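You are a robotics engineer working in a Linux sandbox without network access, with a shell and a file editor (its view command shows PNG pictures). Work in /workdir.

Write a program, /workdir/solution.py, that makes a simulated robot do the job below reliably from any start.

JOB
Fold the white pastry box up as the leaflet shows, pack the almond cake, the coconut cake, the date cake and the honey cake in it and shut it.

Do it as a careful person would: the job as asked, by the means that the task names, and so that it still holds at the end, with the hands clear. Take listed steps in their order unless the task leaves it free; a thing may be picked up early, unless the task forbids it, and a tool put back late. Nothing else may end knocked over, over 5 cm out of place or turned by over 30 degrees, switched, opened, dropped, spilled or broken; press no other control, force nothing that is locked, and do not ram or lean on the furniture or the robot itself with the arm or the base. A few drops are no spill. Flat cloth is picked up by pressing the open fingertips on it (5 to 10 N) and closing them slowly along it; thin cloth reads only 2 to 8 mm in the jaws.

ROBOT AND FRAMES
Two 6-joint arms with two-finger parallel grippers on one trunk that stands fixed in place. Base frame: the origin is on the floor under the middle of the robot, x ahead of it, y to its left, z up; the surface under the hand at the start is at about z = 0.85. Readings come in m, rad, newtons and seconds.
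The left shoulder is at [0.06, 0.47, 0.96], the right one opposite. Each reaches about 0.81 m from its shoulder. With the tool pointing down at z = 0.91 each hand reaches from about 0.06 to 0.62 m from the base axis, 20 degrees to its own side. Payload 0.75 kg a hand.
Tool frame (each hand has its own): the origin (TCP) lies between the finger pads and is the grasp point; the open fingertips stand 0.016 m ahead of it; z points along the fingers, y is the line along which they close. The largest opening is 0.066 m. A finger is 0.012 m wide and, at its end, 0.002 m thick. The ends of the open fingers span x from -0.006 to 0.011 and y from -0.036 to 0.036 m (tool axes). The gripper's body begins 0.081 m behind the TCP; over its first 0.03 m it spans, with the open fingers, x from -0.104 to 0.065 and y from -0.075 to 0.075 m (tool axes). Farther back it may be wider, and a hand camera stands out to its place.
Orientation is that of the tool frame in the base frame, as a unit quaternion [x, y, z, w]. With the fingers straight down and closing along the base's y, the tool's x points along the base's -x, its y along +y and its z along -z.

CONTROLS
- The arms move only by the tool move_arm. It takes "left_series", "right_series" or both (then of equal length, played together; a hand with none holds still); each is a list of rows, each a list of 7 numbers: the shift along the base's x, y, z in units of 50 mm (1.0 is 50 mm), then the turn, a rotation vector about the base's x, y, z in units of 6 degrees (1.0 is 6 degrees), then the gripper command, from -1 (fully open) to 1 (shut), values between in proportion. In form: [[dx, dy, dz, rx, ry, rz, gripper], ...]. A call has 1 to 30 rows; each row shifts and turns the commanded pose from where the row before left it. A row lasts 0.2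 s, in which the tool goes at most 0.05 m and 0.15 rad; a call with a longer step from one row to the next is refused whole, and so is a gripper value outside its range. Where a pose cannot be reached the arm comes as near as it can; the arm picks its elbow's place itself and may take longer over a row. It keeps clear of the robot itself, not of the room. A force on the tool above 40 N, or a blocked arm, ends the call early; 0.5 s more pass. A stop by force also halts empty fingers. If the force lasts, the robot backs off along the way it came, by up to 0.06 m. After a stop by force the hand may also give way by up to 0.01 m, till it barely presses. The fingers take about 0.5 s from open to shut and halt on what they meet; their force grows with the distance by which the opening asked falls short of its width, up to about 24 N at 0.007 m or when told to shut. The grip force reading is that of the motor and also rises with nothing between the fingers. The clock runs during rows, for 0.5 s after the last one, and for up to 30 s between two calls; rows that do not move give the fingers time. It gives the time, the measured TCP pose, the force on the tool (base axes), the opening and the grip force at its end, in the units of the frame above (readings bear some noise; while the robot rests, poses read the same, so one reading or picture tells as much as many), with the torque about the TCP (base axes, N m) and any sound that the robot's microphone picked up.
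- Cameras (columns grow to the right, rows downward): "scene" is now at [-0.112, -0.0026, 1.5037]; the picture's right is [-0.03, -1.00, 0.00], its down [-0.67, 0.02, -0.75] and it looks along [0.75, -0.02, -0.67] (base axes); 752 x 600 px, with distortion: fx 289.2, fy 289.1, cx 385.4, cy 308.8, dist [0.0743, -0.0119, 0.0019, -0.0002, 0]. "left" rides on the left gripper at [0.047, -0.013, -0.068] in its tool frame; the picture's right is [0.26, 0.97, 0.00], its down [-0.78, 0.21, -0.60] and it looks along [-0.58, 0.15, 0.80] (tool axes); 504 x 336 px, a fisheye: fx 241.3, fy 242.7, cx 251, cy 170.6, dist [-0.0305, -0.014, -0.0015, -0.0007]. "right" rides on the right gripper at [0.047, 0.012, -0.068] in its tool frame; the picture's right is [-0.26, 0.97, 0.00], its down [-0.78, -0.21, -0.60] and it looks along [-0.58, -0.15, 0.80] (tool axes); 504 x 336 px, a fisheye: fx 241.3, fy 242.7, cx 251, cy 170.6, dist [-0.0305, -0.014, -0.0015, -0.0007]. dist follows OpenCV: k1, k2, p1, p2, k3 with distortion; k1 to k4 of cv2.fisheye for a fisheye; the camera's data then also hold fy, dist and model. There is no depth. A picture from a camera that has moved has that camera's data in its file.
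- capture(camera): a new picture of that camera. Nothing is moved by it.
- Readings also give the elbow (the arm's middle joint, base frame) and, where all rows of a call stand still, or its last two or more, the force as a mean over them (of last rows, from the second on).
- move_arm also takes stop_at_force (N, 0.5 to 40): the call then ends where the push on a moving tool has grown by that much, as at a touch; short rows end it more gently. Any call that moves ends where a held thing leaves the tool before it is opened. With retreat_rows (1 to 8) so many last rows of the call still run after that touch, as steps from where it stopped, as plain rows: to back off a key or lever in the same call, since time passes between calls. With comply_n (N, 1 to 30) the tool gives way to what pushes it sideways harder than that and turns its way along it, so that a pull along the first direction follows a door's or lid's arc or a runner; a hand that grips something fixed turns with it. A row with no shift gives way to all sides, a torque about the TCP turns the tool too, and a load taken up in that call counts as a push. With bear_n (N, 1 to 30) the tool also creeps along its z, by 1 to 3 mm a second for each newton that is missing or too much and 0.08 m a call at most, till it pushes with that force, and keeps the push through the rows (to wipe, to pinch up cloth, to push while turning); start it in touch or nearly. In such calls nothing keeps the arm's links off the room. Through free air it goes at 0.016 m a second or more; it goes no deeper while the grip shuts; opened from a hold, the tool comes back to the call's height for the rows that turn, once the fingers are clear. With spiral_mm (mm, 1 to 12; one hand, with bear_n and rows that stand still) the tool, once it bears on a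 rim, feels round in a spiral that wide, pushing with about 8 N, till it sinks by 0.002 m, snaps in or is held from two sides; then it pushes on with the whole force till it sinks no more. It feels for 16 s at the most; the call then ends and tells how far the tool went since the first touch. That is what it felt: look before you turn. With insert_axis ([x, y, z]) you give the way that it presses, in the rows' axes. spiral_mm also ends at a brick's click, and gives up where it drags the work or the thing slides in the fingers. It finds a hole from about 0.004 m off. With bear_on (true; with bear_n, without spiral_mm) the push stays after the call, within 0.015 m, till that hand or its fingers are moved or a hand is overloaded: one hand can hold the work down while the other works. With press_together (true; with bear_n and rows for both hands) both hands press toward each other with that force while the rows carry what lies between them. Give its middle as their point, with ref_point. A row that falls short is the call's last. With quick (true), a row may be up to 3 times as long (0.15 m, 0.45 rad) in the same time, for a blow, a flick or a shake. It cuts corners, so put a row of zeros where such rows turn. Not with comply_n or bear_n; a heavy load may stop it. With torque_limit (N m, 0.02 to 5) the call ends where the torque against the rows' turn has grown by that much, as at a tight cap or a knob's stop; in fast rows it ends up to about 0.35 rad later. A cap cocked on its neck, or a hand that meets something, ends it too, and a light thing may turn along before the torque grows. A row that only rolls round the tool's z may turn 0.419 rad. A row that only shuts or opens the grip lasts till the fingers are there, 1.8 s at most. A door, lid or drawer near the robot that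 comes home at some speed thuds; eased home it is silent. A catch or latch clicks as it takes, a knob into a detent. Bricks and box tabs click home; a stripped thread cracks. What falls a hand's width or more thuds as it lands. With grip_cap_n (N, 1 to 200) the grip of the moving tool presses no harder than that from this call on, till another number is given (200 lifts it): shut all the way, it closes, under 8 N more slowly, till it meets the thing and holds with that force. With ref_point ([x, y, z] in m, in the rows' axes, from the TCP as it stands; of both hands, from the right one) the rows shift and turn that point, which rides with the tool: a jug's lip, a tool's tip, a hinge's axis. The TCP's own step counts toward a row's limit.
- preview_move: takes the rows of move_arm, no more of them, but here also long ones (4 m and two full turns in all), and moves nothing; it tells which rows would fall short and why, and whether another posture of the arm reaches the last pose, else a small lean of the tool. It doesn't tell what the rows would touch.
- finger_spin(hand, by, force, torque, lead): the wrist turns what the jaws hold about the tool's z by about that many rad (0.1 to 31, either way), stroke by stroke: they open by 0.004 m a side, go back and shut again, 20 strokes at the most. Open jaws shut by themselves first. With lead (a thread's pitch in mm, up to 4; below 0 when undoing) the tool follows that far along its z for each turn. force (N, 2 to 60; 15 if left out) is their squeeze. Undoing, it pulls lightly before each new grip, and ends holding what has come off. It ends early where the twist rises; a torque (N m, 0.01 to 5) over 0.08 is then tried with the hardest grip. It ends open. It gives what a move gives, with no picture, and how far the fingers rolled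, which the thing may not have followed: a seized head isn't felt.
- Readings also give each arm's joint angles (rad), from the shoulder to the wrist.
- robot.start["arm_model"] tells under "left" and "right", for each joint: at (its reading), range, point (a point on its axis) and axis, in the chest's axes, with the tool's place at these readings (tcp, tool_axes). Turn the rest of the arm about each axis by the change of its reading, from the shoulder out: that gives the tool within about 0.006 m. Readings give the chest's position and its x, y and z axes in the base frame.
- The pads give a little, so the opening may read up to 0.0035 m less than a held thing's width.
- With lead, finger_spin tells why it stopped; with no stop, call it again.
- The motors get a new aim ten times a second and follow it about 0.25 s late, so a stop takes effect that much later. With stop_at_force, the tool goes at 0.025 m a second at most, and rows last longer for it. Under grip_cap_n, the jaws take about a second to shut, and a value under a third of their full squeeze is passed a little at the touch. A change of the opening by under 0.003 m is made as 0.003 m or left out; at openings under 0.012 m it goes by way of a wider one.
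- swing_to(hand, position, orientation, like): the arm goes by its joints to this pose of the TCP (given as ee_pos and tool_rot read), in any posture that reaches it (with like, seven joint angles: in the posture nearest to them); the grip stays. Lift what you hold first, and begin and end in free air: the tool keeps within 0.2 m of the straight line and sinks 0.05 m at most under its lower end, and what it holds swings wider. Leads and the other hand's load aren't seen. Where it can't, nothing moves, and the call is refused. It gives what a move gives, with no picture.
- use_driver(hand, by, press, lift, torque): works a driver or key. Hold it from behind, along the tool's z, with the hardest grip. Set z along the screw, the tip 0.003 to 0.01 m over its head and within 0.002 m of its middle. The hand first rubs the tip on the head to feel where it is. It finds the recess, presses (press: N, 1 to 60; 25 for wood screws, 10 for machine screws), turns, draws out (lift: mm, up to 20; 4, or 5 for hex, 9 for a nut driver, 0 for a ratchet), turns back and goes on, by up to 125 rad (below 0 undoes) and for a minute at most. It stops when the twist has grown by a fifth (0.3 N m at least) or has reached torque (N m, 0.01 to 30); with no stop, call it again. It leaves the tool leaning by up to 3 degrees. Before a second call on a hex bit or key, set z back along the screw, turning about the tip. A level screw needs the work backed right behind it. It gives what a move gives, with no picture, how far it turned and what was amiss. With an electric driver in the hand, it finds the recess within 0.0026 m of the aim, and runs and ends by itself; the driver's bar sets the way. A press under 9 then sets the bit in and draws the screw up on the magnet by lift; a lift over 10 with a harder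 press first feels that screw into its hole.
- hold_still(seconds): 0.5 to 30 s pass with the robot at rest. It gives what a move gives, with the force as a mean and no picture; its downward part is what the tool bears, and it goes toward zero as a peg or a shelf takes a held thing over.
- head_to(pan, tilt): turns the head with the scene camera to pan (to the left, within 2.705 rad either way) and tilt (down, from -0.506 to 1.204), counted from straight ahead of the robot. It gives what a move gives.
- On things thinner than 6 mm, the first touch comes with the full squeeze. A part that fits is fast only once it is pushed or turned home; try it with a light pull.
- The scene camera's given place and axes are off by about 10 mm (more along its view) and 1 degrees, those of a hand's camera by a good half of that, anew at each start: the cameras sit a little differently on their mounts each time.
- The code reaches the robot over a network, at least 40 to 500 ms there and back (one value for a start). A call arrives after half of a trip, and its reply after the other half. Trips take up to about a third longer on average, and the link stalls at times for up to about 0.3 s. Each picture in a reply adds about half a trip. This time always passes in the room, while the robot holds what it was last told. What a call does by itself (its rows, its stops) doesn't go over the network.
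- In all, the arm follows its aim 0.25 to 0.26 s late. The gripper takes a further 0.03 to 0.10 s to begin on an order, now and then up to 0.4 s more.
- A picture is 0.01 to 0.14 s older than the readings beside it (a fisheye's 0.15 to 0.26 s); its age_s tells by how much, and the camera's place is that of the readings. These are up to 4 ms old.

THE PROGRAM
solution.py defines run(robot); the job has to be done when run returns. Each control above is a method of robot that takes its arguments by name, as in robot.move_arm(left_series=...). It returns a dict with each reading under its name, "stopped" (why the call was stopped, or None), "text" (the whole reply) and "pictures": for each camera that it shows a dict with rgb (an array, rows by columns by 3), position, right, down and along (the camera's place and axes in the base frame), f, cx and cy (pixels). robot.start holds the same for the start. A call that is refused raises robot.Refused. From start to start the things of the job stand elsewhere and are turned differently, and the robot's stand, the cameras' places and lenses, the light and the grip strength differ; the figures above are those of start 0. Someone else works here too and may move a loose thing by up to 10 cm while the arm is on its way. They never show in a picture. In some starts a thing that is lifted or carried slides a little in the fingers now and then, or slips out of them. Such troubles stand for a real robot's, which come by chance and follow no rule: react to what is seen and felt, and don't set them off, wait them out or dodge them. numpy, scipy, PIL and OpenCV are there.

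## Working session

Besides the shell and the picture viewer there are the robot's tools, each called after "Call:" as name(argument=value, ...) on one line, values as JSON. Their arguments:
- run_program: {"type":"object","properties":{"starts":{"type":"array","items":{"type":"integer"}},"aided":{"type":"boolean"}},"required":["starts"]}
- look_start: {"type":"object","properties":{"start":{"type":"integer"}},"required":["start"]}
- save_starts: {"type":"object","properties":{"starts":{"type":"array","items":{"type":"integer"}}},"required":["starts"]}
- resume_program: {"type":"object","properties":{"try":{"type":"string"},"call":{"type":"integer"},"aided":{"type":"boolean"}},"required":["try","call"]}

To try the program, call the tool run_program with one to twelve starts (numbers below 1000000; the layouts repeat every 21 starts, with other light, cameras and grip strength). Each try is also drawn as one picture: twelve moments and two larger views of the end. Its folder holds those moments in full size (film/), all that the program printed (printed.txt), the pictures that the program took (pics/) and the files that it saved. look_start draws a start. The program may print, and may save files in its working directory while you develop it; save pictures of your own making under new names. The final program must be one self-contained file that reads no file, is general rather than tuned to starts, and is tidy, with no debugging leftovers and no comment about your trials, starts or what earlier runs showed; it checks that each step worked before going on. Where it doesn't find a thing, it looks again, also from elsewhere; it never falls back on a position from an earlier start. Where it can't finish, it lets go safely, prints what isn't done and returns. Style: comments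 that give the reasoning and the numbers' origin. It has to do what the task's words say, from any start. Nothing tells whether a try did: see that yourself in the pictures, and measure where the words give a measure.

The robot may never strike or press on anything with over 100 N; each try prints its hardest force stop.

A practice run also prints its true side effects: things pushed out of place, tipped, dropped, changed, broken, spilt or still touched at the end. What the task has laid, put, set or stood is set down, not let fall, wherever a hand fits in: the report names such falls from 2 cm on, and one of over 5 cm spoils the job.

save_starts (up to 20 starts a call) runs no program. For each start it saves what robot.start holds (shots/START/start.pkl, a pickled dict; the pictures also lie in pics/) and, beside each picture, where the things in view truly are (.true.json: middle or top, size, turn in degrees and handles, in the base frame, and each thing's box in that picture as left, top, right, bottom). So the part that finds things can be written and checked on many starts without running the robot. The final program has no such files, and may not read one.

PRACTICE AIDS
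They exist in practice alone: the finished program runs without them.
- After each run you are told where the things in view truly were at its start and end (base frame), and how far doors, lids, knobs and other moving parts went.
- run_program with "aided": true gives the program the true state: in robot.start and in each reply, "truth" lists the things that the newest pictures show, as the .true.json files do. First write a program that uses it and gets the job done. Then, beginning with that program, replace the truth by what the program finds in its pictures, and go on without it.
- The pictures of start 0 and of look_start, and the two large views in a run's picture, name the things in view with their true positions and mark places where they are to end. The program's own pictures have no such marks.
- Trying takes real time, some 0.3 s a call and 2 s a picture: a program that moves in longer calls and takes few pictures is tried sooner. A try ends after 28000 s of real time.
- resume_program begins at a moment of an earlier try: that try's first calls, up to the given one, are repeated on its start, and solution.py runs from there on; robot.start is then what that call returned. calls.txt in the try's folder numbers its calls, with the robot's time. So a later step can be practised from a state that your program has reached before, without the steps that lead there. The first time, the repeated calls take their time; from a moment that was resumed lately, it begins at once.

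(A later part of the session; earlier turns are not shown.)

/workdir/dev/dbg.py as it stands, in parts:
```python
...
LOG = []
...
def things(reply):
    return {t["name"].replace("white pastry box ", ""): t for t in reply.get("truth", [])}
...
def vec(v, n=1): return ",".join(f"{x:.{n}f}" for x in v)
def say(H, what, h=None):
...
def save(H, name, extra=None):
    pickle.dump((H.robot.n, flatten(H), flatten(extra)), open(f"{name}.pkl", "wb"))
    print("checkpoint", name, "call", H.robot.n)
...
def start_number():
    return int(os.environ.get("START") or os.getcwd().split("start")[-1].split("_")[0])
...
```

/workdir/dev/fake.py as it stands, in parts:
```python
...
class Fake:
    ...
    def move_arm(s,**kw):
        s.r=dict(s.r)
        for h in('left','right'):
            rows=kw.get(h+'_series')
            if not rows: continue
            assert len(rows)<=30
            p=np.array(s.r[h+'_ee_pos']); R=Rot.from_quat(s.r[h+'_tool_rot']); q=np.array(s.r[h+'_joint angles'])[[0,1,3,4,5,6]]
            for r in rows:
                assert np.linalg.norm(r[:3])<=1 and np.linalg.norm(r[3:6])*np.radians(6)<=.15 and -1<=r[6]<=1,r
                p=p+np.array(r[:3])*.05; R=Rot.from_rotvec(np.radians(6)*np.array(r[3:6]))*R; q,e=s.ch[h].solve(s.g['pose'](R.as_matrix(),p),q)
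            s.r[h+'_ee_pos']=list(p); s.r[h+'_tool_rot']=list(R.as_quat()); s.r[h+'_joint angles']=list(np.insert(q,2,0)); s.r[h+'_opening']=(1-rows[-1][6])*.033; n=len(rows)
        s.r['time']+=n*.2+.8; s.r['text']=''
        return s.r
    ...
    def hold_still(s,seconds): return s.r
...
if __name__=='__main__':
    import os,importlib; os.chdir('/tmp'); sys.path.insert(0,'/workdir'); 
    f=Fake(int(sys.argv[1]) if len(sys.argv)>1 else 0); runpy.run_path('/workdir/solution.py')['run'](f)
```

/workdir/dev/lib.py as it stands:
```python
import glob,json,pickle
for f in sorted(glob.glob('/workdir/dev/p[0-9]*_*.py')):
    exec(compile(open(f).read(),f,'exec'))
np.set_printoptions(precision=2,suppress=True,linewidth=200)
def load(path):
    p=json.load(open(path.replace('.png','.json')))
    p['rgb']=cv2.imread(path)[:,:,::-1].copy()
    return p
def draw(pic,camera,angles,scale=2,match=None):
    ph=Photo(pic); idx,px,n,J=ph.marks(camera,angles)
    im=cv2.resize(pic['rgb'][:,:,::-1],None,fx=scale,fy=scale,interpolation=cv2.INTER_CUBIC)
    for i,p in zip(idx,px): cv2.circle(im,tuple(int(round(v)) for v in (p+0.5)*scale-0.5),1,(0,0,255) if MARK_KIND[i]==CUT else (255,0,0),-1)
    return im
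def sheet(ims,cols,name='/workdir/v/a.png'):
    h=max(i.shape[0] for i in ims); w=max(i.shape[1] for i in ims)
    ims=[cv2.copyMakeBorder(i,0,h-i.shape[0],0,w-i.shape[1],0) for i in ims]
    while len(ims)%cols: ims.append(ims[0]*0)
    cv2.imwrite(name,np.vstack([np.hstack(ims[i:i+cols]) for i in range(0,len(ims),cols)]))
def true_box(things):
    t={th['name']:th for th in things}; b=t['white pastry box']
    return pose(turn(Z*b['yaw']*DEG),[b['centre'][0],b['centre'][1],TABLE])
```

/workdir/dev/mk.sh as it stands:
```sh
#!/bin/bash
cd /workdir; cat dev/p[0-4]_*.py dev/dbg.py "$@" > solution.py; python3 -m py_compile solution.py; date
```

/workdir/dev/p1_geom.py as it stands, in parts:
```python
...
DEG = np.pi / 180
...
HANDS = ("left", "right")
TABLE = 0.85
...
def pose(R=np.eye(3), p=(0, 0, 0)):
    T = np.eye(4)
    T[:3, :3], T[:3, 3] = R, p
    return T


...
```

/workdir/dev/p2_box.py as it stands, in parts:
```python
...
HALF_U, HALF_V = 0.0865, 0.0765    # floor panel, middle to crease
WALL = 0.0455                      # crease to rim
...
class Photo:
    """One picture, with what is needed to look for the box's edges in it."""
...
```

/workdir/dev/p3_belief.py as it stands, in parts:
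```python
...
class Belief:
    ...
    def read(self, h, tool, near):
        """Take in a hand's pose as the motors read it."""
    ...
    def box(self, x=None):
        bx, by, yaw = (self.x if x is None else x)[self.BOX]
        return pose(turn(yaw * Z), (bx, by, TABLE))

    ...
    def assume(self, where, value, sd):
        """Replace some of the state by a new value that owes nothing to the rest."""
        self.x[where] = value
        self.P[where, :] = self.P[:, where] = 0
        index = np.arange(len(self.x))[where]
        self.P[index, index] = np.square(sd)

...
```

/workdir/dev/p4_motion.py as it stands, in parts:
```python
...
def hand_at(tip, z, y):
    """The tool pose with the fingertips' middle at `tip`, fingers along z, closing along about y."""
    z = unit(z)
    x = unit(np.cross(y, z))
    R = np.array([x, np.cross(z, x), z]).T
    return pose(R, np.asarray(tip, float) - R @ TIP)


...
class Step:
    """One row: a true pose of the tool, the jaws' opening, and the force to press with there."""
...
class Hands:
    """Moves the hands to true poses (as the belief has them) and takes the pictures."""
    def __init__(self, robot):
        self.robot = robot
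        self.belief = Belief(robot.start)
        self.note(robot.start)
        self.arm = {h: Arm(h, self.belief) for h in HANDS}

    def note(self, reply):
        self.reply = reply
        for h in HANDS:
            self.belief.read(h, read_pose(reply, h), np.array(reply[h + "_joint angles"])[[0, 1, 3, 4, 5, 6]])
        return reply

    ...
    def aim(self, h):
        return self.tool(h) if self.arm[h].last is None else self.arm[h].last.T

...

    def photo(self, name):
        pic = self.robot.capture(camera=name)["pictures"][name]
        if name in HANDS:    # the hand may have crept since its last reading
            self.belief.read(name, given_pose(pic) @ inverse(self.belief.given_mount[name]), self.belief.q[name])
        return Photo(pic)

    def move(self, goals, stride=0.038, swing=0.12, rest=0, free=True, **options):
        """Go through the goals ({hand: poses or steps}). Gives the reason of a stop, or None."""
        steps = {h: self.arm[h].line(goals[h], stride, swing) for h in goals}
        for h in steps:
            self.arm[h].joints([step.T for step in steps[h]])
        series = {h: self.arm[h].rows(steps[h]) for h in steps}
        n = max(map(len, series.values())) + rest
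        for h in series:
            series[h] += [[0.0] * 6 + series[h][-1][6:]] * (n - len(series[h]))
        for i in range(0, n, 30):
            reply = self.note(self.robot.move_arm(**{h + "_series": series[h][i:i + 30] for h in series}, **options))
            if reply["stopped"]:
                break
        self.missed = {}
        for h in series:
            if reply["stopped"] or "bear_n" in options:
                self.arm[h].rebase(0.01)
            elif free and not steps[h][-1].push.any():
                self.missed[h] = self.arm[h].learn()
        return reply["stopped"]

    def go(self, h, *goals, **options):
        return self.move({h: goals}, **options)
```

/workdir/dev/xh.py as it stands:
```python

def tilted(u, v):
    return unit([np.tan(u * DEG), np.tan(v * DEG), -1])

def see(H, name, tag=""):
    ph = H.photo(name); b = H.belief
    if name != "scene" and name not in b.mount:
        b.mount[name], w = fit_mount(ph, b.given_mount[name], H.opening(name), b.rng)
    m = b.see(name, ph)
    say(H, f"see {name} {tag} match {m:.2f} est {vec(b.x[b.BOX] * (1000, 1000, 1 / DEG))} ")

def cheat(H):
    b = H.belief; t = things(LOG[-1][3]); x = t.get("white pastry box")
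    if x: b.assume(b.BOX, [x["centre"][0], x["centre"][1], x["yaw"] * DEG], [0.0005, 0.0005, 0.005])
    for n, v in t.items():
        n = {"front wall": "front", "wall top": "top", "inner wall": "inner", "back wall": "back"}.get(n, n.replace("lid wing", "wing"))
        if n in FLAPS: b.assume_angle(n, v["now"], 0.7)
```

View /workdir/v/a.png

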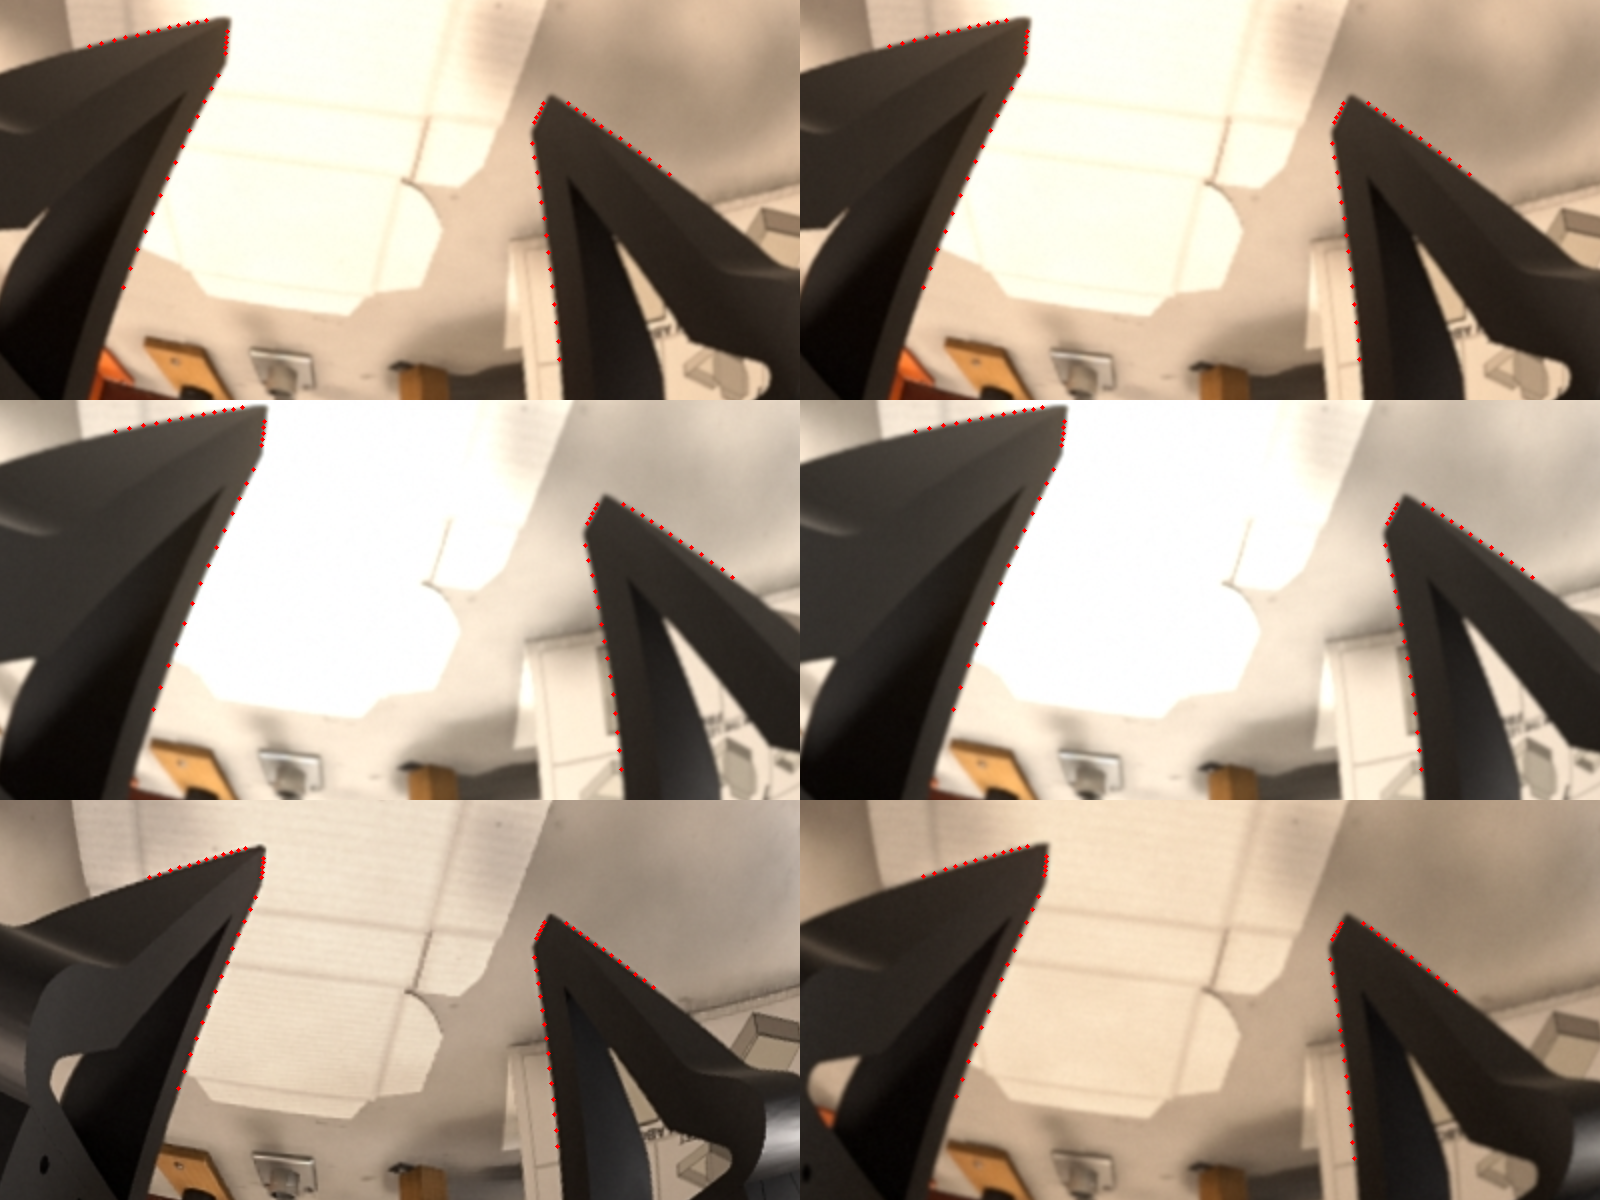

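```bash
cd /workdir; python3 - <<'E'
exec(open('/workdir/dev/lib.py').read())
for run in ('010_start84','011_start84','010_start21','011_start21'):
    d=f'runs/{run}'; L=pickle.load(open(d+'/log.pkl','rb'))
    for n,a,k,r in L[:6]:
        if a=='move_arm':
            for h in ('left_series',): print(run,n,len(k[h]),np.round([np.linalg.norm(x[:3])*50 for x in k[h]],0),np.array(r['left_ee_pos'])*1000)
    for f in sorted(glob.glob(d+'/pics/*_left.png'))[1:3]:
        p=load(f); print('   ',f[-12:],np.array(p['position'])*1000,p.get('age_s'))
a=load(sorted(glob.glob('runs/010_start84/pics/*_left.png'))[2])['rgb']; b=load(sorted(glob.glob('runs/011_start84/pics/*_left.png'))[2])['rgb']
sheet([cv2.resize(np.clip(128+3*(a.astype(int)-b),0,255).astype(np.uint8),None,fx=1.5,fy=1.5)],1)
E
head -4 runs/010_start84/out.txt runs/011_start84/out.txt
```

```text
010_start84 1 6 [40. 37. 40.  0.  0.  0.] [ 381.   242.6 1006.2]
010_start84 4 5 [27. 32. 29. 29.  0.] [389.9 302.8 906.9]
    002_left.png [ 333.   232.1 1074.2] 0.259
    005_left.png [346.  289.7 977.4] 0.232
011_start84 1 6 [40. 37. 40.  0.  0.  0.] [ 380.4  241.8 1005.9]
011_start84 4 4 [26. 33. 29. 29.] [390.3 303.5 907.6]
    002_left.png [ 332.4  231.2 1073.9] 0.229
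    005_left.png [346.1 290.6 977.8] 0.241
010_start21 1 6 [35. 33. 33. 32. 32. 36.] [ 379.7  241.2 1006.2]
010_start21 4 5 [30. 32. 29. 29.  0.] [388.7 305.8 905.3]
    002_left.png [ 330.5  231.  1073.9] 0.197
    005_left.png [343.1 294.1 975.3] 0.208
011_start21 1 6 [35. 33. 33. 32. 32. 36.] [ 379.5  241.  1006.1]
011_start21 4 4 [29. 34. 29. 29.] [388.4 306.8 906. ]
    002_left.png [ 330.3  230.6 1073.7] 0.2
    005_left.png [342.9 295.6 975.6] 0.224
==> runs/010_start84/out.txt <==
[2 t=2] see left  match 0.73 est 410.3,189.0,-93.9  box 410,189,-94  
[3 t=2] see right  match 0.78 est 410.2,188.9,-93.9  box 410,189,-94  
[5 t=5] see left  match 0.77 est 410.2,188.9,-94.0  box 410,189,-94  
[6 t=5] see right  match 0.83 est 410.1,189.0,-94.1  box 410,189,-94  

==> runs/011_start84/out.txt <==
[2 t=2] see left  match 0.73 est 410.3,189.0,-93.9  box 410,189,-94  
[3 t=2] see right  match 0.77 est 410.2,188.9,-93.9  box 410,189,-94  
[5 t=4] see left  match 0.77 est 410.0,189.3,-94.0  box 410,189,-94  
[6 t=4] see right  match 0.83 est 410.0,189.4,-94.1  box 410,189,-94  
```

```bash
cd /workdir; python3 - <<'E'
s=open('dev/p4_motion.py').read()
s=s.replace('''    def photo(self, name):
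        pic =''','''    def photo(self, name):
        if not self.settled:    # a picture is up to 0.26 s old, and the arm follows 0.25 s late
            self.note(self.robot.hold_still(seconds=0.5))
            self.settled = True
        pic =''')
s=s.replace('''        self.note(robot.start)
''','''        self.note(robot.start)
        self.settled = True
''')
s=s.replace('''        self.missed = {}
''','''        self.missed, self.settled = {}, rest >= 2
''')
open('dev/p4_motion.py','w').write(s)
E
cat > dev/x6.py <<'E'


def work(robot):
    H = Hands(robot); b = H.belief; variant = start_number() // 21
    t = things(robot.start)["white pastry box"]
    b.assume(b.BOX, [t["centre"][0], t["centre"][1], t["yaw"] * DEG], [0.001, 0.001, 0.005])
    def at(p, z, y): return b.box() @ hand_at(p, z, y)
    def F(f): return b.box()[:3, :3] @ np.array(f, float)
    b.see("scene", Photo(robot.start["pictures"]["scene"]))
    L, R = HANDS
    H.move({L: [at((-0.05, -0.04, 0.14), tilted(0, 0), -X)], R: [at((0.2, -0.05, 0.12), tilted(-20, 0), -X)]}, rest=2); see(H, L); see(H, R)
    H.move({L: [at((-0.05, -0.03, 0.04), tilted(0, 0), -X)], R: [at((0.13, -0.02, 0.05), tilted(-30, 10), -X)]}, rest=2); see(H, L); see(H, R)
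    angle = lambda n: things(LOG[-1][3]).get(n, {"now": -1})["now"]
    def hold(h, p, z, N=15):
        T = at(p, z, -X)
        H.go(h, Step(pose(p=0.06 * Z) @ T, 0.0), pose(p=0.015 * Z) @ T, T, Step(T, push=(0, 0, -N))); say(H, "hold", h)
    def padder(c, o, tilt, sign, gap=0.04):
        c = np.array(c, float); z = -o * np.sin(tilt * DEG) - Z * np.cos(tilt * DEG); low = o * np.cos(tilt * DEG) - Z * np.sin(tilt * DEG)
        return lambda rad, a, w=0.0014: at(c + rad * (o * np.cos(a * DEG) + Z * np.sin(a * DEG)) + w * Z - low * gap / 2, z, sign * low)
    def series(h, name, pad, tops, r0=0.034):
        now = 0
        for top in tops:
            rad = lambda a: max(0.034, r0 - 0.002 * max(a - 10, 0))
            H.go(h, *[pad(rad(a), a) for a in list(range(now + 10, top, 10)) + [top]], stride=0.015, free=False, rest=2); say(H, f"arc {top}", h)
            if angle(name) < 10: return
            now = max(10, top - 50)
            H.go(h, *[pad(rad(a), a) for a in range(top - 10, now - 1, -10)], stride=0.015, free=False); say(H, "released")
            if angle(name) > 83: break
        H.note(robot.hold_still(seconds=3)); say(H, "later"); H.photo(h)
        H.go(h, pad(0.034, 10), free=False)
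        for lo, top in ((10, 45),):
            H.go(h, *[pad(0.034, a) for a in list(range(lo + 10, top, 10)) + [top]], stride=0.015, free=False, rest=2); say(H, f"empty arc {top}", h)
        H.go(h, pad(0.04, 40), pad(0.04, 40, 0.06))
    if variant < 3:
        tilt, N = ((5, 10), (15, 10), (5, 5))[variant]
        H.go(L, at((-0.13, -0.03, 0.04), tilted(0, 0), -X))
        hold(R, (0.03, 0.03, 0.0045), tilted(-41, 15), 22)
        pad = padder((-HALF_U, -0.01, 0), -X, tilt, 1); dw = 0.0024 * np.sin(tilt * DEG)
        H.go(L, Step(pad(WALL + 0.006, 0, 0.02), 0.04), pad(WALL + 0.006, 0, 0.008)); say(H, "over", L)
        H.go(L, pad(WALL + 0.006, 0, dw), Step(pad(WALL + 0.006, 0, dw), push=(0, 0, -3)), stride=0.004, rest=1); say(H, "down", L)
        H.go(L, Step(pad(WALL, 0, dw), push=F((N, 0, -3))), stride=0.003, rest=2); say(H, "in", L); H.photo(L)
        for k, a in enumerate([0, 1, 2, 4, 6, 8, 11, 14, 17, 20, 24, 28, 33]):
            H.go(L, Step(pad(WALL, a, dw), push=F((N * np.cos(a * DEG), 0, -N * np.sin(a * DEG) - (k == 0)))), rest=1); say(H, f"a {a} -> {angle('left side')}", L)
            if a > 10 and angle("left side") < 3: break
        H.go(L, pad(WALL + 0.01, 30), free=False); say(H, "off", L)
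        H.move({h: [pose(p=0.08 * Z) @ H.aim(h)] for h in HANDS}); H.photo("scene"); say(H, "end")
        return
    H.go(R, at((0.28, -0.05, 0.12), tilted(-10, 0), -X))
    goal = np.array([0.258, 0.10, TABLE])
    for k in range(4):
        d = goal - b.box()[:3, 3]
        if np.linalg.norm(d) < 0.005: break
        d = d * 1.45 * min(1, 0.12 / np.linalg.norm(d))
        T = at((0, 0.06, 0.0028), tilted(0, 0), -X)
        H.go(L, pose(p=0.03 * Z) @ T, pose(p=0.01 * Z) @ T); H.go(L, T, Step(T, push=(0, 0, -8)), stride=0.005)
        H.go(L, Step(pose(p=d) @ T, push=(0, 0, -8)), stride=(0.015, 0.035)[variant - 3]); say(H, f"dragged {vec(d * 1000, 0)}", L)
        H.go(L, pose(p=0.03 * Z) @ H.aim(L)); cheat(H)
    H.move({L: [at((-0.12, -0.04, 0.06), tilted(25, 0), -X)], R: [at((0.1, 0, 0.07), tilted(-25, 0), -X)]}, rest=2); see(H, L); see(H, R); H.photo("scene")
    save(H, "placed")
    hold(R, (0.02, 0.03, 0.004), tilted(-30, 0))
    pad = padder((-HALF_U, -0.06, 0), -X, 35, 1)
    H.go(L, Step(pad(WALL + 0.01, 0, 0.02), 0.04), pad(WALL + 0.008, 0, -0.006), stride=0.015); say(H, "beside", L)
    H.go(L, pad(0.036, 0, -0.005), stride=0.006, free=False, rest=2); say(H, "under", L); H.photo(L)
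    series(L, "left side", pad, (45, 70, 90, 100, 110, 120, 130))
    H.go(R, pose(p=0.06 * Z) @ H.aim(R), Step(at((0.16, -0.05, 0.06), tilted(-35, 0), -X), 0.04), rest=2); cheat(H); see(H, R)
    H.go(L, at((-0.13, 0.0, 0.09), tilted(20, 0), -X))
    hold(L, (-0.02, 0.03, 0.0035), tilted(15, 0))
    pad = padder((HALF_U, -0.06, 0), X, 35, -1)
    H.go(R, Step(pad(WALL + 0.01, 0, 0.02), 0.04), pad(WALL + 0.008, 0, -0.006), stride=0.015); say(H, "beside", R)
    H.go(R, pad(0.036, 0, -0.005), stride=0.006, free=False, rest=2); say(H, "under", R)
    series(R, "right side", pad, (45, 100, 110, 120, 130))
    H.go(L, pose(p=0.08 * Z) @ H.aim(L), rest=2); cheat(H); see(H, L); see(H, R); H.photo("scene"); say(H, "end"); save(H, "sides")
E
dev/mk.sh dev/xh.py dev/x6.py; for k in 0 21 63; do START=$k python3 dev/fake.py 0 2>&1 | tail -2; tail -1 /tmp/out.txt; done
```

```text
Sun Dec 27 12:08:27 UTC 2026
[23 t=23] end box 410,189,-94  ['']
[23 t=23] end box 410,189,-94  ['']
    raise Trouble(f"the {self.h} hand does not reach {np.round(T[:3, 3], 3)}")
<run_path>.Trouble: the right hand does not reach [0.418 0.108 0.932]
[26 t=38] see right  match 0.00 est 410.0,189.0,-94.0  box 410,189,-94  ['']
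```

```bash
cd /workdir; python3 - <<'E'
s=open('dev/fake.py').read()
s=s.replace("        s.r['time']+=n*.2+.8;","""        import os
        if os.environ.get('BOX') and s.r['time']>8:
            s.r['truth']=copy.deepcopy(s.r['truth']); x,y,a=map(float,os.environ['BOX'].split(','))
            for t in s.r['truth']:
                if t['name']=='white pastry box': t['centre']=[x,y,.851]; t['yaw']=a
                if 'now' in t: t['now']=float(os.environ.get('ANG',0))
        s.r['time']+=n*.2+.8;""")
open('dev/fake.py','w').write(s)
E
ANG=50 BOX=0.258,0.1,-91 START=63 python3 dev/fake.py 0 2>&1 | tail -2; tail -1 /tmp/out.txt | cut -c1-100
```

```text
checkpoint placed call 15
checkpoint sides call 65
[65 t=92] end box 258,100,-91 bw=50 fw=50 iw=50 lfe=50 ls=50 rbe=50 rfe=50 rs=50 wt=50 ['']
```

Call:
run_program(starts=[0,21,42,63,84], aided=true)

```text
start 0: the program ran to its end; ended at 26 s after 23 calls; force stops 0; side effects: none; picture: runs/012_start0/film.png
truly, at the start (base frame, m): white pastry box middle [0.41, 0.189, 0.851], turned -94.0 degrees; almond cake middle [0.371, -0.217, 0.864], turned -14.0 degrees; white pastry box inside top [0.412, 0.189, 0.853], turned -94.0 degrees; coconut cake middle [0.443, -0.173, 0.864], turned -104.0 degrees; date cake middle [0.327, -0.145, 0.863], turned -104.0 degrees; honey cake middle [0.399, -0.101, 0.863], turned -14.0 degrees; white pastry box right front ear middle [0.301, 0.088, 0.851], turned to -0.0 degrees (shut 90.0, open 0.0); cake salver middle [0.385, -0.159, 0.853], turned -59.0 degrees; white pastry box wall top middle [0.285, 0.198, 0.851], turned to -0.0 degrees (shut 90.0, open 0.0); white pastry box inner wall middle [0.26, 0.2, 0.851], turned to -0.0 degrees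 (shut 90.0, open 0.0); white pastry box front wall middle [0.311, 0.196, 0.851], turned to -0.0 degrees (shut 90.0, open 0.0); white pastry box right side middle [0.402, 0.08, 0.851], turned to 0.0 degrees (shut 90.0, open 0.0); white pastry box left front ear middle [0.316, 0.305, 0.851], turned to -0.0 degrees (shut 90.0, open 0.0); white pastry box right back ear middle [0.5, 0.073, 0.851], turned to 0.0 degrees (shut 90.0, open 0.0); white pastry box left side middle [0.418, 0.298, 0.851], turned to 0.0 degrees (shut 90.0, open 0.0); white pastry box back wall middle [0.509, 0.182, 0.851], turned to -0.0 degrees (shut 90.0, open 0.0)
truly, at the end (base frame, m): white pastry box middle [0.409, 0.185, 0.851], turned -94.0 degrees; almond cake middle [0.371, -0.217, 0.864], turned -14.0 degrees; white pastry box inside top [0.41, 0.184, 0.853], turned -94.0 degrees; coconut cake middle [0.443, -0.173, 0.864], turned -104.0 degrees; date cake middle [0.327, -0.145, 0.863], turned -104.0 degrees; honey cake middle [0.399, -0.101, 0.863], turned -14.0 degrees; white pastry box left side middle [0.416, 0.293, 0.852], turned to 1.1 degrees (shut 90.0, open 0.0); white pastry box back wall middle [0.508, 0.178, 0.852], turned to 0.0 degrees (shut 90.0, open 0.0); white pastry box right side middle [0.401, 0.076, 0.852], turned to 0.1 degrees (shut 90.0, open 0.0); white pastry box right back ear middle [0.499, 0.069, 0.852], turned to 0.1 degrees (shut 90.0, open 0.0); white pastry box left front ear middle [0.315, 0.3, 0.852], turned to -0.0 degrees (shut 90.0, open 0.0); white pastry box left back ear middle [0.515, 0.286, 0.852], turned to 0.1 degrees (shut 90.0, open 0.0); white pastry box front wall middle [0.31, 0.191, 0.852], turned to 0.1 degrees (shut 90.0, open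 0.0); white pastry box right front ear middle [0.3, 0.083, 0.852], turned to -0.0 degrees (shut 90.0, open 0.0); white pastry box wall top middle [0.284, 0.193, 0.852], turned to -0.0 degrees (shut 90.0, open 0.0); white pastry box lid middle [0.601, 0.171, 0.852], turned to -0.0 degrees (shut 90.0, open 0.0)
truly, parts that move: white pastry box right front ear turns from 90 (shut) to 0 (open) degrees: -0 at the start, -0 to -0 on the way, -0 at the end; white pastry box wall top turns from 90 (shut) to 0 (open) degrees: -0 at the start, -0 to -0 on the way, -0 at the end; white pastry box inner wall turns from 90 (shut) to 0 (open) degrees: -0 at the start, -0 to -0 on the way, -0 at the end; white pastry box front wall turns from 90 (shut) to 0 (open) degrees: -0 at the start, -0 to 0.1 on the way, 0.1 at the end; white pastry box right side turns from 90 (shut) to 0 (open) degrees: 0 at the start, 0 to 0.1 on the way, 0.1 at the end; white pastry box left front ear turns from 90 (shut) to 0 (open) degrees: -0 at the start, -0 to -0 on the way, -0 at the end; white pastry box right back ear turns from 90 (shut) to 0 (open) degrees: 0 at the start, 0 to 0.1 on the way, 0.1 at the end; white pastry box left side turns from 90 (shut) to 0 (open) degrees: 0 at the start, 0 to 2 on the way, 1.1 at the end

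start 21: the program ran to its end; ended at 26 s after 26 calls; force stops 0; side effects: none; picture: runs/012_start21/film.png
truly, at the start (base frame, m): white pastry box middle [0.41, 0.189, 0.851], turned -94.0 degrees; almond cake middle [0.371, -0.217, 0.864], turned -14.0 degrees; white pastry box inside top [0.412, 0.189, 0.853], turned -94.0 degrees; coconut cake middle [0.443, -0.173, 0.864], turned -104.0 degrees; date cake middle [0.327, -0.145, 0.863], turned -104.0 degrees; honey cake middle [0.399, -0.101, 0.863], turned -14.0 degrees; cake salver middle [0.385, -0.159, 0.853], turned -59.0 degrees; white pastry box right front ear middle [0.301, 0.088, 0.851], turned to -0.0 degrees (shut 90.0, open 0.0); white pastry box wall top middle [0.285, 0.198, 0.851], turned to -0.0 degrees (shut 90.0, open 0.0); white pastry box inner wall middle [0.26, 0.2, 0.851], turned to -0.0 degrees (shut 90.0, open 0.0); white pastry box front wall middle [0.311, 0.196, 0.851], turned to -0.0 degrees (shut 90.0, open 0.0); white pastry box right side middle [0.402, 0.08, 0.851], turned to 0.0 degrees (shut 90.0, open 0.0); white pastry box left front ear middle [0.316, 0.305, 0.851], turned to -0.0 degrees (shut 90.0, open 0.0); white pastry box right back ear middle [0.5, 0.073, 0.851], turned to 0.0 degrees (shut 90.0, open 0.0); white pastry box left side middle [0.418, 0.298, 0.851], turned to 0.0 degrees (shut 90.0, open 0.0); white pastry box back wall middle [0.509, 0.182, 0.851], turned to -0.0 degrees (shut 90.0, open 0.0)
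truly, at the end (base frame, m): white pastry box middle [0.408, 0.185, 0.851], turned -94.0 degrees; almond cake middle [0.371, -0.217, 0.864], turned -14.0 degrees; white pastry box inside top [0.41, 0.185, 0.853], turned -94.0 degrees; coconut cake middle [0.443, -0.173, 0.864], turned -104.0 degrees; date cake middle [0.327, -0.145, 0.863], turned -104.0 degrees; honey cake middle [0.399, -0.101, 0.863], turned -14.0 degrees; white pastry box back wall middle [0.507, 0.178, 0.852], turned to 0.0 degrees (shut 90.0, open 0.0); white pastry box right side middle [0.401, 0.076, 0.852], turned to 0.1 degrees (shut 90.0, open 0.0); white pastry box left side middle [0.415, 0.294, 0.852], turned to 0.1 degrees (shut 90.0, open 0.0); white pastry box right back ear middle [0.499, 0.069, 0.852], turned to 0.2 degrees (shut 90.0, open 0.0); white pastry box left front ear middle [0.314, 0.3, 0.852], turned to -0.0 degrees (shut 90.0, open 0.0); white pastry box left back ear middle [0.514, 0.287, 0.852], turned to 0.1 degrees (shut 90.0, open 0.0); white pastry box front wall middle [0.309, 0.191, 0.852], turned to 0.2 degrees (shut 90.0, open 0.0); white pastry box right front ear middle [0.299, 0.083, 0.852], turned to -0.0 degrees (shut 90.0, open 0.0); white pastry box wall top middle [0.283, 0.193, 0.852], turned to 0.0 degrees (shut 90.0, open 0.0); white pastry box lid middle [0.601, 0.172, 0.852], turned to -0.0 degrees (shut 90.0, open 0.0)
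truly, parts that move: white pastry box right front ear turns from 90 (shut) to 0 (open) degrees: -0 at the start, -0 to -0 on the way, -0 at the end; white pastry box wall top turns from 90 (shut) to 0 (open) degrees: -0 at the start, -0 to -0 on the way, 0 at the end; white pastry box inner wall turns from 90 (shut) to 0 (open) degrees: -0 at the start, -0 to -0 on the way, -0 at the end; white pastry box front wall turns from 90 (shut) to 0 (open) degrees: -0 at the start, -0 to 0.2 on the way, 0.2 at the end; white pastry box right side turns from 90 (shut) to 0 (open) degrees: 0 at the start, 0 to 0.1 on the way, 0.1 at the end; white pastry box left front ear turns from 90 (shut) to 0 (open) degrees: -0 at the start, -0 to -0 on the way, -0 at the end; white pastry box right back ear turns from 90 (shut) to 0 (open) degrees: 0 at the start, 0 to 0.2 on the way, 0.2 at the end; white pastry box left side turns from 90 (shut) to 0 (open) degrees: 0 at the start, 0 to 10.9 on the way, 0.1 at the end

start 42: the program ran to its end; ended at 26 s after 23 calls; force stops 0; side effects: none; picture: runs/012_start42/film.png
truly, at the start (base frame, m): white pastry box middle [0.41, 0.189, 0.851], turned -94.0 degrees; almond cake middle [0.371, -0.217, 0.864], turned -14.0 degrees; white pastry box inside top [0.412, 0.189, 0.853], turned -94.0 degrees; coconut cake middle [0.443, -0.173, 0.864], turned -104.0 degrees; date cake middle [0.327, -0.145, 0.863], turned -104.0 degrees; honey cake middle [0.399, -0.101, 0.863], turned -14.0 degrees; white pastry box right front ear middle [0.301, 0.088, 0.851], turned to -0.0 degrees (shut 90.0, open 0.0); cake salver middle [0.385, -0.159, 0.853], turned -59.0 degrees; white pastry box wall top middle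 [0.285, 0.198, 0.851], turned to -0.0 degrees (shut 90.0, open 0.0); white pastry box inner wall middle [0.26, 0.2, 0.851], turned to -0.0 degrees (shut 90.0, open 0.0); white pastry box front wall middle [0.311, 0.196, 0.851], turned to -0.0 degrees (shut 90.0, open 0.0); white pastry box right side middle [0.402, 0.08, 0.851], turned to 0.0 degrees (shut 90.0, open 0.0); white pastry box left front ear middle [0.316, 0.305, 0.851], turned to -0.0 degrees (shut 90.0, open 0.0); white pastry box right back ear middle [0.5, 0.073, 0.851], turned to 0.0 degrees (shut 90.0, open 0.0); white pastry box left side middle [0.418, 0.298, 0.851], turned to 0.0 degrees (shut 90.0, open 0.0); white pastry box back wall middle [0.509, 0.182, 0.851], turned to -0.0 degrees (shut 90.0, open 0.0)
truly, at the end (base frame, m): white pastry box middle [0.408, 0.186, 0.852], turned -94.0 degrees; almond cake middle [0.371, -0.217, 0.864], turned -14.0 degrees; white pastry box inside top [0.41, 0.186, 0.853], turned -94.0 degrees; date cake middle [0.327, -0.145, 0.863], turned -104.0 degrees; honey cake middle [0.399, -0.101, 0.863], turned -14.0 degrees; white pastry box left side middle [0.416, 0.295, 0.852], turned to 0.6 degrees (shut 90.0, open 0.0); white pastry box back wall middle [0.507, 0.179, 0.852], turned to -0.0 degrees (shut 90.0, open 0.0); white pastry box right side middle [0.401, 0.077, 0.852], turned to 0.1 degrees (shut 90.0, open 0.0); white pastry box right back ear middle [0.499, 0.07, 0.852], turned to 0.1 degrees (shut 90.0, open 0.0); white pastry box left front ear middle [0.314, 0.302, 0.852], turned to -0.0 degrees (shut 90.0, open 0.0); white pastry box left back ear middle [0.514, 0.287, 0.852], turned to 0.1 degrees (shut 90.0, open 0.0); white pastry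 box front wall middle [0.309, 0.193, 0.852], turned to 0.2 degrees (shut 90.0, open 0.0); white pastry box right front ear middle [0.299, 0.084, 0.852], turned to -0.0 degrees (shut 90.0, open 0.0); white pastry box wall top middle [0.283, 0.195, 0.852], turned to -0.0 degrees (shut 90.0, open 0.0); white pastry box lid middle [0.601, 0.172, 0.852], turned to 0.0 degrees (shut 90.0, open 0.0); white pastry box right lid wing middle [0.597, 0.073, 0.852], turned to 0.0 degrees (shut 90.0, open 0.0)
truly, parts that move: white pastry box right front ear turns from 90 (shut) to 0 (open) degrees: -0 at the start, -0 to -0 on the way, -0 at the end; white pastry box wall top turns from 90 (shut) to 0 (open) degrees: -0 at the start, -0 to -0 on the way, -0 at the end; white pastry box inner wall turns from 90 (shut) to 0 (open) degrees: -0 at the start, -0 to -0 on the way, -0 at the end; white pastry box front wall turns from 90 (shut) to 0 (open) degrees: -0 at the start, -0 to 0.2 on the way, 0.2 at the end; white pastry box right side turns from 90 (shut) to 0 (open) degrees: 0 at the start, 0 to 0.1 on the way, 0.1 at the end; white pastry box left front ear turns from 90 (shut) to 0 (open) degrees: -0 at the start, -0 to -0 on the way, -0 at the end; white pastry box right back ear turns from 90 (shut) to 0 (open) degrees: 0 at the start, 0 to 0.1 on the way, 0.1 at the end; white pastry box left side turns from 90 (shut) to 0 (open) degrees: 0 at the start, 0 to 5 on the way, 0.6 at the end

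start 63: the program ran to its end; ended at 64 s after 39 calls; force stops 1, the hardest at 56 N; side effects: none; picture: runs/012_start63/film.png
truly, at the start (base frame, m): white pastry box middle [0.41, 0.189, 0.851], turned -94.0 degrees; almond cake middle [0.371, -0.217, 0.864], turned -14.0 degrees; white pastry box inside top [0.412, 0.189, 0.853], turned -94.0 degrees; coconut cake middle [0.443, -0.173, 0.864], turned -104.0 degrees; date cake middle [0.327, -0.145, 0.863], turned -104.0 degrees; honey cake middle [0.399, -0.101, 0.863], turned -14.0 degrees; white pastry box right front ear middle [0.301, 0.088, 0.851], turned to -0.0 degrees (shut 90.0, open 0.0); white pastry box front wall middle [0.311, 0.196, 0.851], turned to -0.0 degrees (shut 90.0, open 0.0); white pastry box wall top middle [0.285, 0.198, 0.851], turned to -0.0 degrees (shut 90.0, open 0.0); white pastry box inner wall middle [0.26, 0.2, 0.851], turned to -0.0 degrees (shut 90.0, open 0.0); white pastry box right side middle [0.402, 0.08, 0.851], turned to 0.0 degrees (shut 90.0, open 0.0); white pastry box left front ear middle [0.316, 0.305, 0.851], turned to -0.0 degrees (shut 90.0, open 0.0); white pastry box left side middle [0.418, 0.298, 0.851], turned to 0.0 degrees (shut 90.0, open 0.0); white pastry box right back ear middle [0.5, 0.073, 0.851], turned to 0.0 degrees (shut 90.0, open 0.0); white pastry box back wall middle [0.509, 0.182, 0.851], turned to -0.0 degrees (shut 90.0, open 0.0); cake salver middle [0.385, -0.159, 0.853], turned -59.0 degrees
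truly, at the end (base frame, m): white pastry box middle [0.258, 0.102, 0.851], turned -97.0 degrees; almond cake middle [0.371, -0.217, 0.864], turned -14.0 degrees; white pastry box inside top [0.26, 0.102, 0.853], turned -97.0 degrees; coconut cake middle [0.443, -0.173, 0.864], turned -104.0 degrees; date cake middle [0.327, -0.145, 0.863], turned -104.0 degrees; honey cake middle [0.399, -0.101, 0.863], turned -14.0 degrees; white pastry box right front ear middle [0.144, 0.006, 0.852], turned to 0.0 degrees (shut 90.0, open 0.0); white pastry box right side middle [0.245, -0.006, 0.852], turned to 0.3 degrees (shut 90.0, open 0.0); white pastry box back wall middle [0.357, 0.09, 0.852], turned to 0.0 degrees (shut 90.0, open 0.0); white pastry box front wall middle [0.159, 0.114, 0.851], turned to -0.1 degrees (shut 90.0, open 0.0); white pastry box left side middle [0.271, 0.211, 0.852], turned to 0.3 degrees (shut 90.0, open 0.0); white pastry box wall top middle [0.134, 0.117, 0.851], turned to 0.0 degrees (shut 90.0, open 0.0); white pastry box left back ear middle [0.369, 0.199, 0.852], turned to 0.2 degrees (shut 90.0, open 0.0); white pastry box inner wall middle [0.108, 0.12, 0.851], turned to -0.0 degrees (shut 90.0, open 0.0); white pastry box right back ear middle [0.343, -0.018, 0.852], turned to 0.2 degrees (shut 90.0, open 0.0); white pastry box lid middle [0.45, 0.079, 0.852], turned to -0.0 degrees (shut 90.0, open 0.0)
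truly, parts that move: white pastry box right front ear turns from 90 (shut) to 0 (open) degrees: -0 at the start, -0 to -0 on the way, 0 at the end; white pastry box front wall turns from 90 (shut) to 0 (open) degrees: -0 at the start, -0.2 to 0.1 on the way, -0.1 at the end; white pastry box wall top turns from 90 (shut) to 0 (open) degrees: -0 at the start, -0 to -0 on the way, 0 at the end; white pastry box inner wall turns from 90 (shut) to 0 (open) degrees: -0 at the start, -0 to -0 on the way, -0 at the end; white pastry box right side turns from 90 (shut) to 0 (open) degrees: 0 at the start, 0 to 0.3 on the way, 0.3 at the end; white pastry box left front ear turns from 90 (shut) to 0 (open) degrees: -0 at the start, -0 to -0 on the way, -0 at the end; white pastry box left side turns from 90 (shut) to 0 (open) degrees: 0 at the start, 0 to 0.3 on the way, 0.3 at the end; white pastry box right back ear turns from 90 (shut) to 0 (open) degrees: 0 at the start, 0 to 0.2 on the way, 0.2 at the end
checkpoint placed call 23
checkpoint sides call 39

start 84: the program ran to its end; ended at 44 s after 39 calls; force stops 1, the hardest at 40 N; side effects: none; picture: runs/012_start84/film.png
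truly, at the start (base frame, m): white pastry box middle [0.41, 0.189, 0.851], turned -94.0 degrees; almond cake middle [0.371, -0.217, 0.864], turned -14.0 degrees; white pastry box inside top [0.412, 0.189, 0.853], turned -94.0 degrees; coconut cake middle [0.443, -0.173, 0.864], turned -104.0 degrees; date cake middle [0.327, -0.145, 0.863], turned -104.0 degrees; honey cake middle [0.399, -0.101, 0.863], turned -14.0 degrees; white pastry box front wall middle [0.311, 0.196, 0.851], turned to -0.0 degrees (shut 90.0, open 0.0); white pastry box wall top middle [0.285, 0.198, 0.851], turned to -0.0 degrees (shut 90.0, open 0.0); cake salver middle [0.385, -0.159, 0.853], turned -59.0 degrees; white pastry box inner wall middle [0.26, 0.2, 0.851], turned to -0.0 degrees (shut 90.0, open 0.0); white pastry box right front ear middle [0.301, 0.088, 0.851], turned to -0.0 degrees (shut 90.0, open 0.0); white pastry box right side middle [0.402, 0.08, 0.851], turned to 0.0 degrees (shut 90.0, open 0.0); white pastry box left front ear middle [0.316, 0.305, 0.851], turned to -0.0 degrees (shut 90.0, open 0.0); white pastry box left side middle [0.418, 0.298, 0.851], turned to 0.0 degrees (shut 90.0, open 0.0); white pastry box back wall middle [0.509, 0.182, 0.851], turned to -0.0 degrees (shut 90.0, open 0.0); white pastry box right back ear middle [0.5, 0.073, 0.851], turned to 0.0 degrees (shut 90.0, open 0.0)
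truly, at the end (base frame, m): white pastry box middle [0.256, 0.092, 0.852], turned -97.0 degrees; almond cake middle [0.371, -0.217, 0.864], turned -14.0 degrees; white pastry box inside top [0.258, 0.092, 0.853], turned -97.0 degrees; coconut cake middle [0.443, -0.173, 0.864], turned -104.0 degrees; date cake middle [0.327, -0.145, 0.863], turned -104.0 degrees; honey cake middle [0.399, -0.101, 0.863], turned -14.0 degrees; white pastry box right front ear middle [0.142, -0.004, 0.852], turned to 0.2 degrees (shut 90.0, open 0.0); white pastry box right side middle [0.243, -0.016, 0.852], turned to 0.4 degrees (shut 90.0, open 0.0); white pastry box back wall middle [0.355, 0.081, 0.852], turned to 0.0 degrees (shut 90.0, open 0.0); white pastry box front wall middle [0.157, 0.104, 0.851], turned to -0.2 degrees (shut 90.0, open 0.0); white pastry box wall top middle [0.132, 0.107, 0.851], turned to -0.1 degrees (shut 90.0, open 0.0); white pastry box left side middle [0.269, 0.201, 0.852], turned to 0.4 degrees (shut 90.0, open 0.0); white pastry box left back ear middle [0.367, 0.189, 0.852], turned to 0.4 degrees (shut 90.0, open 0.0); white pastry box inner wall middle [0.106, 0.11, 0.851], turned to -0.1 degrees (shut 90.0, open 0.0); white pastry box right back ear middle [0.341, -0.027, 0.852], turned to 0.6 degrees (shut 90.0, open 0.0); white pastry box lid middle [0.448, 0.07, 0.852], turned to -0.0 degrees (shut 90.0, open 0.0)
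truly, parts that move: white pastry box front wall turns from 90 (shut) to 0 (open) degrees: -0 at the start, -0.2 to 0.1 on the way, -0.2 at the end; white pastry box wall top turns from 90 (shut) to 0 (open) degrees: -0 at the start, -0.1 to -0 on the way, -0.1 at the end; white pastry box inner wall turns from 90 (shut) to 0 (open) degrees: -0 at the start, -0.1 to -0 on the way, -0.1 at the end; white pastry box right front ear turns from 90 (shut) to 0 (open) degrees: -0 at the start, -0 to 0.4 on the way, 0.2 at the end; white pastry box right side turns from 90 (shut) to 0 (open) degrees: 0 at the start, 0 to 0.4 on the way, 0.4 at the end; white pastry box left front ear turns from 90 (shut) to 0 (open) degrees: -0 at the start, -0 to 0.2 on the way, 0.2 at the end; white pastry box left side turns from 90 (shut) to 0 (open) degrees: 0 at the start, 0 to 0.4 on the way, 0.4 at the end; white pastry box back wall turns from 90 (shut) to 0 (open) degrees: -0 at the start, -0 to 0.1 on the way, 0 at the end
checkpoint placed call 23
checkpoint sides call 39
```

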